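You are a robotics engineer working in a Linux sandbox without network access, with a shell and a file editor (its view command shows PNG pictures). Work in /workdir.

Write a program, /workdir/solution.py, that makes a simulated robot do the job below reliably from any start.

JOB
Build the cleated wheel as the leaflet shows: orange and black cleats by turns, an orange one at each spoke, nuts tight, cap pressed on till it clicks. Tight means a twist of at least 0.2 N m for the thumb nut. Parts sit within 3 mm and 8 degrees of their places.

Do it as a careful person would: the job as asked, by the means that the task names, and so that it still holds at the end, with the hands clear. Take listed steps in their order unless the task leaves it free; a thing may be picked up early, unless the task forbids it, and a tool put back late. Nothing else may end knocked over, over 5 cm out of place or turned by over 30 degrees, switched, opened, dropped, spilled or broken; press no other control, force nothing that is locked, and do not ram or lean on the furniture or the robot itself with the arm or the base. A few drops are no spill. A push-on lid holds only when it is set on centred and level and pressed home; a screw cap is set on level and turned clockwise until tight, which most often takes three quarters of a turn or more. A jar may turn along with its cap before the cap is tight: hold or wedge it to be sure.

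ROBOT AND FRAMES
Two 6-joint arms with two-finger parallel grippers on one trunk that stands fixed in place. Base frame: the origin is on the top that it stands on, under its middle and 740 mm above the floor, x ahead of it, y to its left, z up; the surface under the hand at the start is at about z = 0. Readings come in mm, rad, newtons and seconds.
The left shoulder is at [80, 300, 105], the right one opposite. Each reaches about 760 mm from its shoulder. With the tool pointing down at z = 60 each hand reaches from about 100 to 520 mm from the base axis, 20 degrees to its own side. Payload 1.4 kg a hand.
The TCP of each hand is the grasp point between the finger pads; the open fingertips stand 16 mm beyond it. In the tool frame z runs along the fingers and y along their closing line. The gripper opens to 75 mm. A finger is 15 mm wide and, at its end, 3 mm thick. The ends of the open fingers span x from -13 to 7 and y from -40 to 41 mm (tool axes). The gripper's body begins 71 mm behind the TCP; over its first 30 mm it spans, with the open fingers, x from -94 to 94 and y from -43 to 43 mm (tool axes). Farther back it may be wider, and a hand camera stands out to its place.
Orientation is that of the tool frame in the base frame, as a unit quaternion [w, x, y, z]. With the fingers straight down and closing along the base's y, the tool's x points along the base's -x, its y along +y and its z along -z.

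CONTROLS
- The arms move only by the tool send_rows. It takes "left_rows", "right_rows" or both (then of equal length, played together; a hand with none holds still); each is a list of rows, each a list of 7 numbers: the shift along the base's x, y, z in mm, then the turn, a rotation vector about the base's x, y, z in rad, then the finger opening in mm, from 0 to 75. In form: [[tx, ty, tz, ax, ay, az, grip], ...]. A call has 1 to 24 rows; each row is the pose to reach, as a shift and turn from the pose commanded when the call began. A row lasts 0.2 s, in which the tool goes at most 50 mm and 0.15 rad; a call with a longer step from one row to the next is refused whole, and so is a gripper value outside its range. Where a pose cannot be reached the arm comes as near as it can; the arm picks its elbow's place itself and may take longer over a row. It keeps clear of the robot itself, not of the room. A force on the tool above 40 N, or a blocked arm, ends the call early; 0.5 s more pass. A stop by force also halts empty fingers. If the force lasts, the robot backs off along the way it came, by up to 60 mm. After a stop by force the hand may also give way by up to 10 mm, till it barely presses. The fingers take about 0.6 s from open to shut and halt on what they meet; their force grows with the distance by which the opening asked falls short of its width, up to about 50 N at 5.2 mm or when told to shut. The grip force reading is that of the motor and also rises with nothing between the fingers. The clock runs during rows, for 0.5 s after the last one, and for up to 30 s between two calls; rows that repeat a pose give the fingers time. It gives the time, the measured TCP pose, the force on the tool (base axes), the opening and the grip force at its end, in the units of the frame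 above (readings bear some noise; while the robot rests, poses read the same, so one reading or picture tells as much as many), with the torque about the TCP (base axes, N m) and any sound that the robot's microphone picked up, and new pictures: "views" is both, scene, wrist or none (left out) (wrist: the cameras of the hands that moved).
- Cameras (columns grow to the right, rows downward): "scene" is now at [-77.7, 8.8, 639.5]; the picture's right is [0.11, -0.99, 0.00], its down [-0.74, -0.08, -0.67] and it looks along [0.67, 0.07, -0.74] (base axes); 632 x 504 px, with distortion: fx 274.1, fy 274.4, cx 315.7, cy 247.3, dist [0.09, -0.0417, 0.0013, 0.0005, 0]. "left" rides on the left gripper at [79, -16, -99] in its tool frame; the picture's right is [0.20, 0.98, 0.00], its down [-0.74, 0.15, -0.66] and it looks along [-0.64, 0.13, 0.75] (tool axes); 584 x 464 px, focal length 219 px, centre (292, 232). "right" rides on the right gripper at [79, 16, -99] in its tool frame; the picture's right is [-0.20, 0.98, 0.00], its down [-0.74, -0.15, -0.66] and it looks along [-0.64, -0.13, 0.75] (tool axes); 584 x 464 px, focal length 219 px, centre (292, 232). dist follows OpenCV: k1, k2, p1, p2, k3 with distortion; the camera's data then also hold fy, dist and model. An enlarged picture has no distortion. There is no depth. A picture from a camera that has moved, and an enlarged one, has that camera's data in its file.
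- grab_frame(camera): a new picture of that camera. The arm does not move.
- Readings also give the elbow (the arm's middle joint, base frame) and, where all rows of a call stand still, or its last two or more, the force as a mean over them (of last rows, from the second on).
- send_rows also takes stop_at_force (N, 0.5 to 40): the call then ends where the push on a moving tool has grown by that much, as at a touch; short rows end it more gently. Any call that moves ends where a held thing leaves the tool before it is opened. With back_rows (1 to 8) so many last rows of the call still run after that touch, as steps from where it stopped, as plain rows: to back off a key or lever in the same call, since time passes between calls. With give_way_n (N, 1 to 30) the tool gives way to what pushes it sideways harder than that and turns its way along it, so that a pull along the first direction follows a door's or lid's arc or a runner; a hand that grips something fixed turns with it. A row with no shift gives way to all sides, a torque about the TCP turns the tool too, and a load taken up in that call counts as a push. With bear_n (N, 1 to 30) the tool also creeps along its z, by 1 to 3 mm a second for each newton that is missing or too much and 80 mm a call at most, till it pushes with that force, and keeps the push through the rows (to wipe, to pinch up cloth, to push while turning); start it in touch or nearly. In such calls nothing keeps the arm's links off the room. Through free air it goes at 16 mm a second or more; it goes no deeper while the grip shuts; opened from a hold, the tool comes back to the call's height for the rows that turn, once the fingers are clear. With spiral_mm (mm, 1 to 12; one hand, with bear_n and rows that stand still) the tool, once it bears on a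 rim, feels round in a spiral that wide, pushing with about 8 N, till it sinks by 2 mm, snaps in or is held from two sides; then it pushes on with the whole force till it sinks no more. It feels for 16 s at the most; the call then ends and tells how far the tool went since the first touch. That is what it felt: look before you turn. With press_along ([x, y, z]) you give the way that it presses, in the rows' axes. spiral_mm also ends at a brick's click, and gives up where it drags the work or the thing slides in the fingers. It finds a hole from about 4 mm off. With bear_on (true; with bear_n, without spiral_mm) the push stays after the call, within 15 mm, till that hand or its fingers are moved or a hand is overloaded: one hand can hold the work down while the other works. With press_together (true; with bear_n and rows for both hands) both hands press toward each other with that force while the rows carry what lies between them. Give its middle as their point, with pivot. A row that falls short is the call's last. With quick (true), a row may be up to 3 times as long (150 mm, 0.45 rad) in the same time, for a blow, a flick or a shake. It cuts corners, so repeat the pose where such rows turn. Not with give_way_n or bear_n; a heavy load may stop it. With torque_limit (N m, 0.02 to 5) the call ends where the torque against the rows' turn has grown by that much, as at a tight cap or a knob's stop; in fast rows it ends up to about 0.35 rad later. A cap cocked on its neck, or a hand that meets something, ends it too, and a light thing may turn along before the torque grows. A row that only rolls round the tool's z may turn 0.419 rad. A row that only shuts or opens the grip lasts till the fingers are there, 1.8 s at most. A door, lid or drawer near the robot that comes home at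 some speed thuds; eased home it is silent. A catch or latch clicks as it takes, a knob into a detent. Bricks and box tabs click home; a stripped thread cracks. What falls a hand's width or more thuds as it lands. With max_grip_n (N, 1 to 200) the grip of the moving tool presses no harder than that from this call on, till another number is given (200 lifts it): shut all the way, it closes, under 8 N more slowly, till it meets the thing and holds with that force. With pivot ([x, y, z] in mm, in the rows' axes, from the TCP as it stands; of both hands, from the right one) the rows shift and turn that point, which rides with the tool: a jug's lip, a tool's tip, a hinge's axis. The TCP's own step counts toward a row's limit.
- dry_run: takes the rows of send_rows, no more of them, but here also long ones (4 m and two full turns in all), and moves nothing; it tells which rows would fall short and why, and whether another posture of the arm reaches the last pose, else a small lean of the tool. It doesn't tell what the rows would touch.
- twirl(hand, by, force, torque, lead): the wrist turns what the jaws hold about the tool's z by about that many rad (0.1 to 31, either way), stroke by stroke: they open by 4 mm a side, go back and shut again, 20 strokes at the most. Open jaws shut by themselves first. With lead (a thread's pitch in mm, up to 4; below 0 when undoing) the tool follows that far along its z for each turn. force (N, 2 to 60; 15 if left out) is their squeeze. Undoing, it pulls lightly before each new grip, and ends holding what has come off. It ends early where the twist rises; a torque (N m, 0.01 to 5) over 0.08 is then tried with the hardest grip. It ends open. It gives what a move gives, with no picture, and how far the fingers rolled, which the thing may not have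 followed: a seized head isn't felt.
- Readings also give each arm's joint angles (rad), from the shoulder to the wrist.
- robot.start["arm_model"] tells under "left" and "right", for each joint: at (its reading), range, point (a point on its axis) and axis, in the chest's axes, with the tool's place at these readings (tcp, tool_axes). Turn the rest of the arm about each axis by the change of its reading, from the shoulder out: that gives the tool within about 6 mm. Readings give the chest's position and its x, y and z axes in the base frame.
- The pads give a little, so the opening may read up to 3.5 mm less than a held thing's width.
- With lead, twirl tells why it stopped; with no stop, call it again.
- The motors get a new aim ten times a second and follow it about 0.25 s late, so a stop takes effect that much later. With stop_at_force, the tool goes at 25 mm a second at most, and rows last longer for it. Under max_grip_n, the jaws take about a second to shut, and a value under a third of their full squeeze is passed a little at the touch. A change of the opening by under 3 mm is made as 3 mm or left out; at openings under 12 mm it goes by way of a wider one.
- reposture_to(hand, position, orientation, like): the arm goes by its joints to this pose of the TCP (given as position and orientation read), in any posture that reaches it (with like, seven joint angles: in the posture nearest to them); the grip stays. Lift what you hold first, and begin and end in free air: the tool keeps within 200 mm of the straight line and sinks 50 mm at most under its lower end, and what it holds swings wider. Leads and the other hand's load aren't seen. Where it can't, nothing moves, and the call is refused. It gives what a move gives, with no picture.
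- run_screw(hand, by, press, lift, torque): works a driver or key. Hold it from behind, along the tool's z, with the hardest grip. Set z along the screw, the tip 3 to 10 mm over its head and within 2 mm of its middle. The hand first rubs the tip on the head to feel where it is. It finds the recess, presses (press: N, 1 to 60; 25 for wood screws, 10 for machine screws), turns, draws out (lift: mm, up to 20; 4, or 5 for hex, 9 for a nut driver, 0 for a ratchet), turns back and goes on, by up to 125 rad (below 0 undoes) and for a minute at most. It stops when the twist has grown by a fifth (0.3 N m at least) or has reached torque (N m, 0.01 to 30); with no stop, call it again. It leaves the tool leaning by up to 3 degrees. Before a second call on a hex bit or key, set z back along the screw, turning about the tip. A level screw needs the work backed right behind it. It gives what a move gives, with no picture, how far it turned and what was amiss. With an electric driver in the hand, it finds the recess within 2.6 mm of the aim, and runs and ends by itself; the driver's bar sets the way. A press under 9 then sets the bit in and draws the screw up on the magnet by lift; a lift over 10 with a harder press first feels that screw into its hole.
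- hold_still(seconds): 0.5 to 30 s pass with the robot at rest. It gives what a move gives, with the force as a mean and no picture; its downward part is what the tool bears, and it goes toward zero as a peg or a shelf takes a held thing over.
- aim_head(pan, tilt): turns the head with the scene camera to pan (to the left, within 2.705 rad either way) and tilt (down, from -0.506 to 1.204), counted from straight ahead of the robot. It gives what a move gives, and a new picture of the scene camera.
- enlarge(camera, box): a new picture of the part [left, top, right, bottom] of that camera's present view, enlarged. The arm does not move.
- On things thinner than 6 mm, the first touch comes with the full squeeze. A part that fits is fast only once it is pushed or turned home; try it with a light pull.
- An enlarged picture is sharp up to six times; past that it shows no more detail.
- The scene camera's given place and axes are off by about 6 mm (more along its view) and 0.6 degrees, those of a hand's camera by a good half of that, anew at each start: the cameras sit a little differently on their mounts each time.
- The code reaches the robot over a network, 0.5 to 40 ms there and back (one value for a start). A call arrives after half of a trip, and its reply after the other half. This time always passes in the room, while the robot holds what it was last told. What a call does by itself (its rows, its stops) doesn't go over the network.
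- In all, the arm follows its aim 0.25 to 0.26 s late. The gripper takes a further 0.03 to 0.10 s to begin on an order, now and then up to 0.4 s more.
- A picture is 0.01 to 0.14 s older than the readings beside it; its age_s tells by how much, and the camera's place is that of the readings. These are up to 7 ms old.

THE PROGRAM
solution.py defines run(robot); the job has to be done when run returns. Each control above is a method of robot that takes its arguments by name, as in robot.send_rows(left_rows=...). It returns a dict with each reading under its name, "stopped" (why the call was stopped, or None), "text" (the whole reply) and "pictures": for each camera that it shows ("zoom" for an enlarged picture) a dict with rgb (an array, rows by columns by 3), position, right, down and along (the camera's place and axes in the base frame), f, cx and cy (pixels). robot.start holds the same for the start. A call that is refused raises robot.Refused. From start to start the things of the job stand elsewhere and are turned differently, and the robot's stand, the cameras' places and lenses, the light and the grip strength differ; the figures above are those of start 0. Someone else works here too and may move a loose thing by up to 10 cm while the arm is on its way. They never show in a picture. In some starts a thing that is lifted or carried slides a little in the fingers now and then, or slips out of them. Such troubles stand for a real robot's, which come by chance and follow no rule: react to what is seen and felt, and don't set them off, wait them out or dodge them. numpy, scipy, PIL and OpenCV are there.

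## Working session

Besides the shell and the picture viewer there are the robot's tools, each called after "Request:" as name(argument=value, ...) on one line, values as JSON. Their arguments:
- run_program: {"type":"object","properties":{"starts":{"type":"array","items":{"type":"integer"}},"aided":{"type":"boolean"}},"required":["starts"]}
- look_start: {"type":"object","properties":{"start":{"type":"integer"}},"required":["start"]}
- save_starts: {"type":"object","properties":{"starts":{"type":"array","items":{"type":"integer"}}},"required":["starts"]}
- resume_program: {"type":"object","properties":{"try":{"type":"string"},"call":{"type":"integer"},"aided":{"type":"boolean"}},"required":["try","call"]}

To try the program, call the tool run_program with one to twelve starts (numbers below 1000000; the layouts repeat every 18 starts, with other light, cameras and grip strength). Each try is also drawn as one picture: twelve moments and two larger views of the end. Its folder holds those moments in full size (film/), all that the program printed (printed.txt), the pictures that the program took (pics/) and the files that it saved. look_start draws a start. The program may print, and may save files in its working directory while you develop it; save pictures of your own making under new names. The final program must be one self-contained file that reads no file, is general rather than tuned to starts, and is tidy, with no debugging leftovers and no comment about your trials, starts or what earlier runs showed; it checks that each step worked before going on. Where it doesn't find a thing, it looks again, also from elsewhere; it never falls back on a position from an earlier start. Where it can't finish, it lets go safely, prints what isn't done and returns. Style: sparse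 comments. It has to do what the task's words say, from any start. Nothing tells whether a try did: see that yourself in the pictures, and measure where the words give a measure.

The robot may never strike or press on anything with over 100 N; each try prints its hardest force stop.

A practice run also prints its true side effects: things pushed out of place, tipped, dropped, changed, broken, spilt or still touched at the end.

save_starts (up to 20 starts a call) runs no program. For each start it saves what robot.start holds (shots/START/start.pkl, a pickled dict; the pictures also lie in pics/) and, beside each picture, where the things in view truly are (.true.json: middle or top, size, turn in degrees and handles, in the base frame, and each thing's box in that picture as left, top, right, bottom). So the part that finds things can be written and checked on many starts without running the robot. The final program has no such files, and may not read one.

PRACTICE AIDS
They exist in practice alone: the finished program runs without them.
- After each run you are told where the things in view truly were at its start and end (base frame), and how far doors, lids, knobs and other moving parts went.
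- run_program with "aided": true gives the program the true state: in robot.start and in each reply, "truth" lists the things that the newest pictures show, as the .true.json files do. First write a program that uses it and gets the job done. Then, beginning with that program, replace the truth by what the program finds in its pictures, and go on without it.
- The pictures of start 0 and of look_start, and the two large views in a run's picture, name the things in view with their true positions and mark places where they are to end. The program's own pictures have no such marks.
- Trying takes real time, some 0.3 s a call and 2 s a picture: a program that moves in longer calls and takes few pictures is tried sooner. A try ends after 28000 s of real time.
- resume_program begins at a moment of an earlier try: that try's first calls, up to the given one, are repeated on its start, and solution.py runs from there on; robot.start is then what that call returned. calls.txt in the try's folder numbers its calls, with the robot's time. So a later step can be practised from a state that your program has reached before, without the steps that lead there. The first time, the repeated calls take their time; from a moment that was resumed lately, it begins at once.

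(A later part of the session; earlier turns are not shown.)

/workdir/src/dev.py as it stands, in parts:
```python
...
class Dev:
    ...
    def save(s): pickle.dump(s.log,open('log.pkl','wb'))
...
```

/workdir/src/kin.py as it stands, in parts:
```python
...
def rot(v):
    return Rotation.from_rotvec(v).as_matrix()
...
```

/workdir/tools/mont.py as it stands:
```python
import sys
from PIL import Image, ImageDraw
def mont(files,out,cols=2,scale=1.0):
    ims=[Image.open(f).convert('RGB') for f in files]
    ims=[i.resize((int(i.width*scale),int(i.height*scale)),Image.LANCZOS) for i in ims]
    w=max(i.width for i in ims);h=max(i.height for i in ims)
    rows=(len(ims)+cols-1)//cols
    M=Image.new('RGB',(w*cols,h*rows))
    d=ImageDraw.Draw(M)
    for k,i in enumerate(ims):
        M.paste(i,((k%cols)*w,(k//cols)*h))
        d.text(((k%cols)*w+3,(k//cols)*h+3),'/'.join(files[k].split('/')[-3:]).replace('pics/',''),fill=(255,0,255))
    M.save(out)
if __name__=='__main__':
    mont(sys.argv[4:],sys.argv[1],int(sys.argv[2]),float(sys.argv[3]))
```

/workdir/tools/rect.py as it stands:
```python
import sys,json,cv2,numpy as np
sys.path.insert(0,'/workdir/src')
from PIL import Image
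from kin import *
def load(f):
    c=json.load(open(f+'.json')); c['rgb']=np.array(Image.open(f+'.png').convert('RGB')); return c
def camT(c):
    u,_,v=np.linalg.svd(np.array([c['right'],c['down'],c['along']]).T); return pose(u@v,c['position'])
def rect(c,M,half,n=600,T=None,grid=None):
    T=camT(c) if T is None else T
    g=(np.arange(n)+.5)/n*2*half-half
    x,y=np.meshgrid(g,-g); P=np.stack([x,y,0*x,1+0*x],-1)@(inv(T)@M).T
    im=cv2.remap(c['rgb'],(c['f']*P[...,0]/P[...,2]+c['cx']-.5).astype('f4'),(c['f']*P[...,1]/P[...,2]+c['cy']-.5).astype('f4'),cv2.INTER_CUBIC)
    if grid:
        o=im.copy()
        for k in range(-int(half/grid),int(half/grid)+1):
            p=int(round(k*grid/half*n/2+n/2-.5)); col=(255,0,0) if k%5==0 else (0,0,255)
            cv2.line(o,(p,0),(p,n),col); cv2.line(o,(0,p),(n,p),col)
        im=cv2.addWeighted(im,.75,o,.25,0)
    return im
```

View /workdir/start0/pics/000_scene.png

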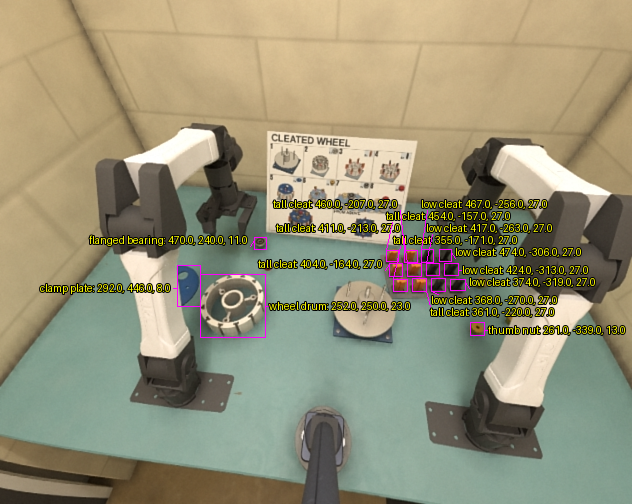

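```bash
cd /workdir && ls runs/*/pics | head -120; ls tmp; cat shots/0/pics/000_scene.true.json | head -40; python3 -c "
import pickle
s=pickle.load(open('shots/0/start.pkl','rb'))
print(s.keys()); print(s['text'][:1500]); print({k:v for k,v in s['pictures']['scene'].items() if k!='rgb'}); print({k:v for k,v in s['pictures']['left'].items() if k!='rgb'})"
```

```text
runs/002_start0/pics:
000_left.json
000_left.png
000_right.json
000_right.png
000_scene.json
000_scene.png
001_zoom.json
001_zoom.png
002_zoom.json
002_zoom.png
003_zoom.json
003_zoom.png
004_zoom.json
004_zoom.png
005_zoom.json
005_zoom.png
006_zoom.json
006_zoom.png
007_zoom.json
007_zoom.png
008_zoom.json
008_zoom.png

runs/003_start0/pics:
000_left.json
000_left.png
000_right.json
000_right.png
000_scene.json
000_scene.png

runs/004_start0/pics:
000_left.json
000_left.png
000_right.json
000_right.png
000_scene.json
000_scene.png
001_left.json
001_left.png
002_zoom.json
002_zoom.png
003_zoom.json
003_zoom.png
004_zoom.json
004_zoom.png
005_zoom.json
005_zoom.png
006_zoom.json
006_zoom.png
007_zoom.json
007_zoom.png
008_left.json
008_left.png
009_zoom.json
009_zoom.png
010_zoom.json
010_zoom.png
011_zoom.json
011_zoom.png
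012_left.json
012_left.png
014_zoom.json
014_zoom.png
015_zoom.json
015_zoom.png
016_right.json
016_right.png
017_zoom.json
017_zoom.png
018_zoom.json
018_zoom.png
019_zoom.json
019_zoom.png
020_right.json
020_right.png
021_zoom.json
021_zoom.png
022_zoom.json
022_zoom.png
023_right.json
023_right.png
025_zoom.json
025_zoom.png
026_zoom.json
026_zoom.png
027_zoom.json
027_zoom.png
028_zoom.json
028_zoom.png
029_zoom.json
029_zoom.png
030_right.json
030_right.png
031_zoom.json
031_zoom.png

runs/005_start0/pics:
000_left.json
000_left.png
000_right.json
000_right.png
000_scene.json
000_scene.png
001_zoom.json
001_zoom.png
002_zoom.json
002_zoom.png
003_zoom.json
003_zoom.png
004_zoom.json
004_zoom.png
005_zoom.json
005_zoom.png
006_zoom.json
006_zoom.png
008_zoom.json
008_zoom.png
009_zoom.json
a.png
b.png
c1.py
c2.py
cal.pkl
d1.py
d2.py
d3.py
f1.py
f2.py
fr.py
k.py
k2.py
l.py
lay0.png
lay1.png
r.py
t.py
{"time_s": 0.0, "things": [{"name": "wheel drum", "centre": [252.0, 250.0, 23.0], "size": [150.0, 150.0, 46.0], "yaw": -95.0, "tilt": 0, "foot_top_z": [0.0, 46.0], "box": [200, 274, 265, 337]}, {"name": "tall cleat", "centre": [355.0, -171.0, 27.0], "size": [25.0, 14.0, 45.0], "yaw": -82.0, "tilt": 0, "foot_top_z": [4.0, 49.0], "box": [393, 279, 407, 291]}, {"name": "low cleat", "centre": [368.0, -270.0, 27.0], "size": [19.0, 14.0, 45.0], "yaw": -82.0, "tilt": 0, "foot_top_z": [4.0, 49.0], "box": [431, 278, 445, 291]}, {"name": "tall cleat", "centre": [361.0, -220.0, 27.0], "size": [25.0, 14.0, 45.0], "yaw": -82.0, "tilt": 0, "foot_top_z": [4.0, 49.0], "box": [412, 278, 426, 291]}, {"name": "low cleat", "centre": [374.0, -319.0, 27.0], "size": [19.0, 14.0, 45.0], "yaw": -82.0, "tilt": 0, "foot_top_z": [4.0, 49.0], "box": [450, 279, 465, 290]}, {"name": "tall cleat", "centre":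 [404.0, -164.0, 27.0], "size": [25.0, 14.0, 45.0], "yaw": -82.0, "tilt": 0, "foot_top_z": [4.0, 49.0], "box": [389, 263, 402, 276]}, {"name": "low cleat", "centre": [417.0, -263.0, 27.0], "size": [19.0, 14.0, 45.0], "yaw": -82.0, "tilt": 0, "foot_top_z": [4.0, 49.0], "box": [426, 263, 439, 275]}, {"name": "tall cleat", "centre": [411.0, -213.0, 27.0], "size": [25.0, 14.0, 45.0], "yaw": -82.0, "tilt": 0, "foot_top_z": [4.0, 49.0], "box": [407, 263, 421, 276]}, {"name": "low cleat", "centre": [424.0, -313.0, 27.0], "size": [19.0, 14.0, 45.0], "yaw": -82.0, "tilt": 0, "foot_top_z": [4.0, 49.0], "box": [444, 263, 458, 275]}, {"name": "tall cleat", "centre": [454.0, -157.0, 27.0], "size": [25.0, 14.0, 45.0], "yaw": -82.0, "tilt": 0, "foot_top_z": [4.0, 49.0], "box": [386, 250, 398, 261]}, {"name": "low cleat", "centre": [467.0, -256.0, 27.0], "size": [19.0, 14.0, 45.0], "yaw": -82.0, "tilt": 0, "foot_top_z": [4.0, 49.0], "box": [421, 249, 433, 262]}, {"name": "tall cleat", "centre": [460.0, -207.0, 27.0], "size": [25.0, 14.0, 45.0], "yaw": -82.0, "tilt": 0, "foot_top_z": [4.0, 49.0], "box": [404, 250, 417, 262]}, {"name": "low cleat", "centre": [474.0, -306.0, 27.0], "size": [19.0, 14.0, 45.0], "yaw": -82.0, "tilt": 0, "foot_top_z": [4.0, 49.0], "box": [439, 249, 451, 261]}, {"name": "clamp plate", "centre": [292.0, 446.0, 8.0], "size": [152.0, 152.0, 16.0], "yaw": -114.0, "tilt": 0, "foot_top_z": [0.0, 16.0], "box": [177, 265, 200, 306]}, {"name": "flanged bearing", "centre": [470.0, 240.0, 11.0], "size": [36.0, 36.0, 22.0], "yaw": -83.0, "tilt": 0, "foot_top_z": [0.0, 22.0], "box": [254, 237, 266, 249]}, {"name": "thumb nut", "centre": [261.0, -339.0, 13.0], "size": [26.0, 26.0, 25.0], "yaw": -65.0, "tilt": 0, "foot_top_z": [0.0, 25.0], "box": [470, 322, 484, 335]}]}dict_keys(['stopped',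 'text', 'time_s', 'left_position', 'left_orientation', 'left_contact_force', 'left_moment', 'left_opening', 'left_grip_force', 'left_joint angles', 'left_elbow', 'right_position', 'right_orientation', 'right_contact_force', 'right_moment', 'right_opening', 'right_grip_force', 'right_joint angles', 'right_elbow', 'chest position', 'chest axes', 'head pan, tilt', 'pictures', 'arm_model'])
time_s: 0.0
left_position: [396.7, 295.9, 114.7]
left_orientation: [-0.009, -0.001, 1.0, -0.003]
left_contact_force: [0.0, -0.1, 0.3]
left_moment: [-0.01, 0.01, 0.0]
left_opening: 75.1
left_grip_force: 0.0
left_joint angles: [0.009, 0.442, 0.0, 1.328, 1.389, 1.566, 0.009]
left_elbow: [193.0, 298.9, 343.9]
right_position: [396.9, -296.1, 120.3]
right_orientation: [-0.016, 0.001, 1.0, 0.004]
right_contact_force: [0.8, 0.4, 0.1]
right_moment: [-0.03, -0.02, 0.02]
right_opening: 75.1
right_grip_force: 0.0
right_joint angles: [0.007, 0.459, 0.0, 1.283, 1.431, 1.564, 0.009]
right_elbow: [197.2, -299.0, 341.8]
chest position: [0.2, 0.1, 105.2]
chest axes: [[1.0, 0.0, 0.0], [0.0, 1.0, 0.0], [0.0, 0.0, 1.0]]
head pan, tilt: [0.106, 0.838]
{'position': array([-77.7,   8.8, 639.5]), 'right': array([ 0.107 , -0.9943,  0.    ]), 'down': array([-0.7386, -0.0795, -0.6694]), 'along': array([ 0.6656,  0.0716, -0.7429]), 'f': 274.1, 'cx': 315.7, 'cy': 247.3, 'fy': 274.4, 'dist': array([ 0.09  , -0.0417,  0.0013,  0.0005,  0.    ]), 'model': 'radial', 'age_s': 0.047}
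{'position': array([320.3, 279.7, 215.8]), 'right': array([-2.051e-01,  9.787e-01, -8.000e-04]), 'down': array([0.7497, 0.1576, 0.6428]), 'along': array([ 0.6293,  0.1311, -0.766 ]), 'f': 219.1, 'cx': 292.0, 'cy': 232.0, 'age_s': 0.054}
```

View /workdir/start0/pics/000_right.png

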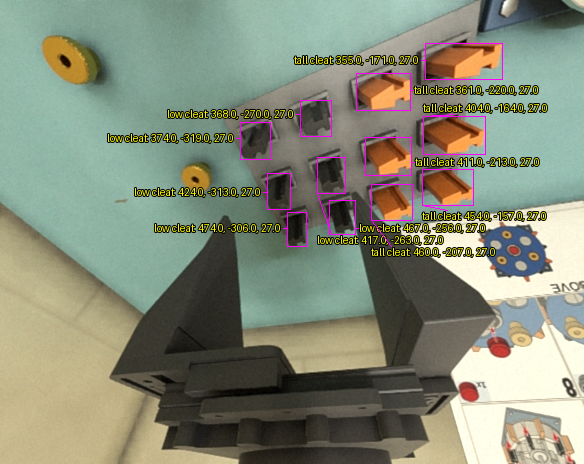

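```bash
cd /workdir && python3 - <<'E'
import pickle,json,numpy as np
from PIL import Image
ims=[]
for k in (3,5,9,11,13,16):
    s=pickle.load(open(f'shots/{k}/start.pkl','rb')); ims.append(s['pictures']['scene']['rgb'])
M=np.vstack([np.hstack(ims[:3]),np.hstack(ims[3:])])
Image.fromarray(M).resize((1580,840),Image.LANCZOS).save('tmp/a.png')
for k in range(18):
    s=pickle.load(open(f'shots/{k}/start.pkl','rb'))
    L=[t for c in ('scene','left','right') for t in json.load(open(f'shots/{k}/pics/000_{c}.true.json'))['things'] if t['name']=='leaflet']
    print(k,s['head pan, tilt'],s['left_position'],s['right_position'],[(t['centre'],t['size'],t['yaw'],t['tilt']) for t in L[:1]])
E
```

```text
0 [0.106, 0.838] [396.7, 295.9, 114.7] [396.9, -296.1, 120.3] []
1 [0.131, 1.058] [393.5, 295.7, 110.6] [398.6, -296.0, 119.2] []
2 [0.03, 1.007] [393.7, 297.3, 115.6] [396.9, -295.8, 120.0] []
3 [-0.037, 1.026] [395.6, 295.7, 114.9] [397.5, -295.5, 119.8] []
4 [0.052, 1.009] [395.3, 295.2, 114.7] [398.4, -295.6, 119.9] []
5 [0.028, 1.204] [387.0, 220.3, 133.9] [187.7, -628.5, 118.5] []
6 [0.138, 1.051] [398.0, 295.5, 104.7] [397.7, -295.7, 119.9] []
7 [0.056, 1.023] [396.3, 295.9, 115.3] [397.3, -296.1, 120.2] []
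8 [-0.012, 1.004] [398.4, 295.5, 116.4] [396.9, -296.1, 120.2] []
9 [-0.387, 0.965] [397.4, 295.8, 124.6] [68.3, -571.4, 121.9] []
10 [-0.014, 1.023] [398.1, 295.4, 105.5] [396.4, -295.5, 120.8] []
11 [0.077, 1.204] [302.8, 297.0, 178.5] [187.9, -628.3, 118.9] []
12 [0.047, 0.967] [393.8, 295.5, 114.8] [398.4, -295.7, 119.6] []
13 [-0.321, 1.122] [396.1, 296.0, 122.7] [68.4, -571.5, 120.9] []
14 [0.063, 1.038] [395.7, 295.8, 114.7] [396.4, -295.6, 120.3] []
15 [0.01, 1.004] [396.6, 295.2, 114.8] [397.0, -295.9, 120.2] []
16 [0.072, 0.958] [396.0, 295.4, 109.2] [398.5, -296.1, 127.1] []
17 [0.209, 1.124] [397.6, 296.1, 104.6] [396.8, -297.1, 119.9] []
```

View /workdir/tmp/a.png

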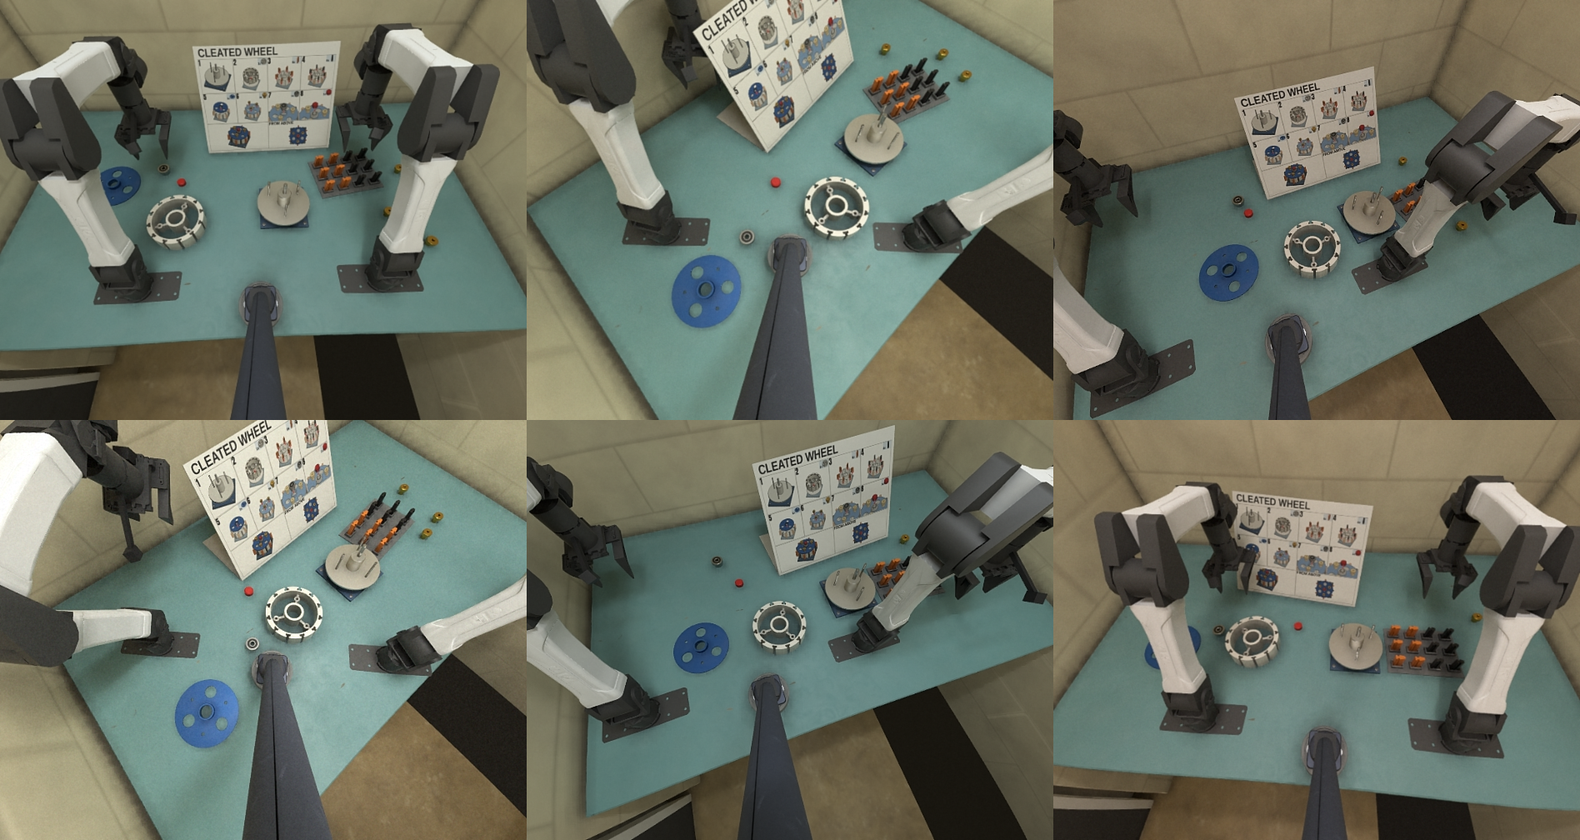

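```bash
cd /workdir && cat > tmp/col.py <<'E'
import pickle,json,numpy as np,cv2
np.set_printoptions(precision=2,suppress=True,linewidth=170)
out={}
for k in range(18):
    s=pickle.load(open(f'shots/{k}/start.pkl','rb'))
    c=s['pictures']['scene']; rgb=c['rgb'].astype('f4')
    tabs=[]
    for cam in ('scene','left','right'):
        r=s['pictures'][cam]['rgb'].astype('f4'); m=(r[...,1]>1.15*r[...,0])&(r[...,1]>.9*r[...,2])&(r[...,1]>50); tabs.append(np.median(r[m],0))
    print(k,*tabs)
    n=rgb*np.array([100,150,140],'f4')/tabs[0]
    hsv=cv2.cvtColor(n,cv2.COLOR_RGB2HSV)
    def at(P):
        p=np.array([c['right'],c['down'],c['along']])@(np.array(P,float)-c['position'])
        return cv2.projectPoints(p[None],np.zeros(3),np.zeros(3),np.array([[c['f'],0,c['cx']],[0,c['fy'],c['cy']],[0,0,1]]),np.array(c['dist']))[0].ravel()
    for t in json.load(open(f'shots/{k}/pics/000_scene.true.json'))['things']:
        l,tp,r,b=t['box']; u,v=(l+r)//2,(tp+b)//2
        if t['name']=='clamp plate': v=(tp*1+b*3)//4
        out.setdefault(t['name'],[]).append(np.r_[n[v-1,u],hsv[v-1,u]])
    m=(n[...,1]>1.15*n[...,0])&(n[...,1]>.9*n[...,2])&(n[...,1]>50)
    out.setdefault('table',[]).extend(np.c_[n[m],hsv[m]][::200])
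for k,v in out.items(): print(k,*np.percentile(v,[10,50,90],axis=0),sep='\n   ')
E
python3 tmp/col.py; cat runs/002_start0/pics/001_zoom.json; cat runs/002_start0/calls.txt | head; python3 tools/mont.py tmp/a.png 4 0.6 runs/002_start0/pics/00[1-8]_zoom.png
```

```text
0 [134. 160. 145.] [104. 132. 123.] [139. 173. 159.]
1 [137. 174. 170.] [111. 145. 138.] [118. 146. 140.]
2 [ 90. 120. 118.] [103. 128. 121.] [ 99. 125. 118.]
3 [ 96. 127. 120.] [100. 129. 119.] [117. 149. 137.]
4 [110. 145. 138.] [101. 133. 123.] [101. 130. 119.]
{"position": [-77.7, 8.8, 639.5], "right": [0.107, -0.9943, 0.0], "down": [-0.7386, -0.0795, -0.6694], "along": [0.6656, 0.0716, -0.7429], "f": 1092.9, "cx": 221.2, "cy": 486.7, "age_s": 0.027}1 0.1 s enlarge
2 0.1 s enlarge
3 0.2 s enlarge
4 0.2 s enlarge
5 0.3 s enlarge
6 0.3 s enlarge
7 0.4 s enlarge
8 0.4 s enlargeTraceback (most recent call last):
  File "/workdir/tmp/col.py", line 17, in <module>
    l,tp,r,b=t['box']; u,v=(l+r)//2,(tp+b)//2
             ~^^^^^^^
KeyError: 'box'
```

View /workdir/tmp/a.png

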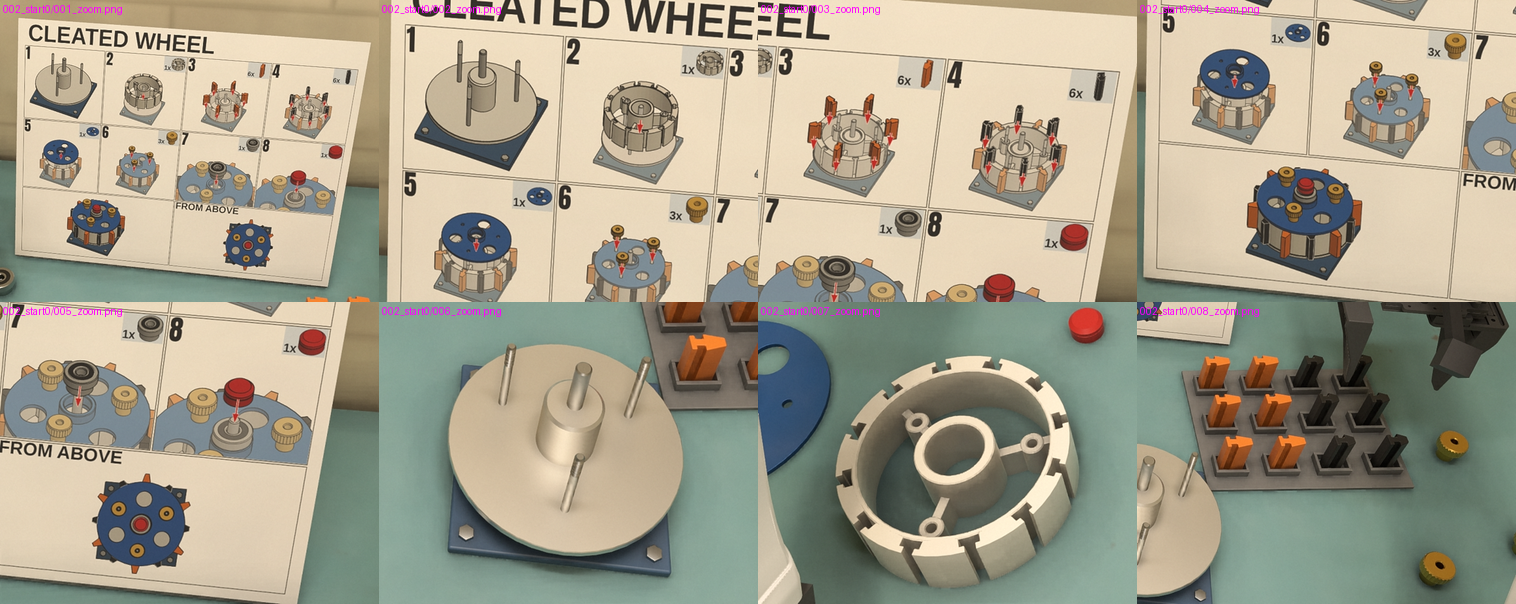

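```bash
cd /workdir && sed -i "s/        l,tp,r,b=t\['box'\]/        if 'box' not in t: continue\n        l,tp,r,b=t['box']/; s/    print(k,\*tabs)/    if k>4: print(k,*tabs)/" tmp/col.py && python3 tmp/col.py
```

```text
5 [110. 144. 134.] [118. 156. 148.] [129. 162. 152.]
6 [120. 151. 138.] [ 98. 126. 116.] [120. 151. 134.]
7 [118. 149. 142.] [121. 151. 141.] [ 94. 121. 114.]
8 [ 94. 137. 138.] [ 97. 136. 137.] [ 84. 120. 119.]
9 [ 91. 113. 106.] [ 99. 118. 106.] [105. 123. 111.]
10 [104. 131. 122.] [103. 131. 119.] [ 96. 122. 114.]
11 [119. 154. 145.] [ 87. 108.  96.] [139. 167. 151.]
12 [115. 137. 125.] [123. 146. 133.] [132. 162. 151.]
13 [ 88. 120. 115.] [101. 134. 127.] [101. 135. 129.]
14 [129. 154. 135.] [106. 134. 124.] [131. 157. 140.]
15 [124. 158. 150.] [114. 144. 135.] [130. 158. 146.]
16 [101. 126. 118.] [111. 139. 130.] [103. 129. 121.]
17 [101. 125. 116.] [105. 131. 124.] [ 99. 124. 116.]
wheel drum
   [ 51.29  69.89  61.54 146.99   0.22  69.89]
   [ 54.46  73.73  68.82 165.36   0.27  73.73]
   [ 59.59  83.15  79.71 173.27   0.3   83.15]
tall cleat
   [86.29 44.22  8.07 27.06  0.75 86.29]
   [99.04 55.52 16.41 28.42  0.83 99.04]
   [116.13  68.73  28.2   30.49   0.91 116.13]
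low cleat
   [11.53 12.24  9.66 73.24  0.1  12.24]
   [ 17.55  20.35  17.25 100.36   0.18  20.35]
   [ 24.13  27.21  24.03 150.49   0.29  27.21]
clamp plate
   [ 35.24  68.05  97.1  142.84   0.13  97.1 ]
   [ 46.14  86.38 118.24 207.82   0.61 118.24]
   [185.14 213.96 198.08 210.48   0.66 213.96]
flanged bearing
   [34.52 41.23 34.33 79.55  0.13 41.23]
   [54.56 59.08 47.46 96.01  0.17 59.08]
   [ 74.1   84.82  75.09 140.07   0.29  84.82]
thumb nut
   [56.98 39.78  0.   41.5   0.71 56.98]
   [99.62 85.06 23.94 46.83  0.76 99.62]
   [119.14 103.15  32.84  49.67   1.   119.14]
table
   [ 62.5   79.17  76.09 143.96   0.15  81.16]
   [100.   148.75 138.07 167.24   0.32 148.75]
   [122.73 171.24 161.24 172.     0.34 171.24]
```

```bash
cd /workdir && cat > tmp/lf.py <<'E'
import sys; sys.path.insert(0,'tools')
from rect import *
from scipy.optimize import least_squares
c=load('runs/002_start0/pics/001_zoom'); T=camT(c)
uv=np.array([(15,254),(327,286.5),(371,43),(19,19)])/.6
def f(x):
    W,H,l=x[3:6]
    P=np.array([(0,W/2,0),(0,-W/2,0),(H*np.sin(l),-W/2,H*np.cos(l)),(H*np.sin(l),W/2,H*np.cos(l))])@rot(Z*x[2]).T+(x[0],x[1],1)
    p=(P-T[:3,3])@T[:3,:3]
    return (c['f']*p[:,:2]/p[:,2:]+(c['cx'],c['cy'])-uv).ravel()
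r=least_squares(f,[550,0,0,350,270,.2]); print(r.x,r.fun)
E
python3 tmp/lf.py; ls runs/005_start0/pics/*.png runs/006_start0/pics/*.png | wc -l; cat runs/006_start0/printed.txt | head -5
```

```text
[ 5.39438639e+02  2.75449503e+01 -3.91863986e-02  4.23963218e+02
  3.01595860e+02  5.11995356e-01] [ 0.62238706 -0.32753189  0.75841731  0.46072963 -0.73471171  0.32997089
 -0.4905123  -0.48629656]
158
left 30
right 132
```

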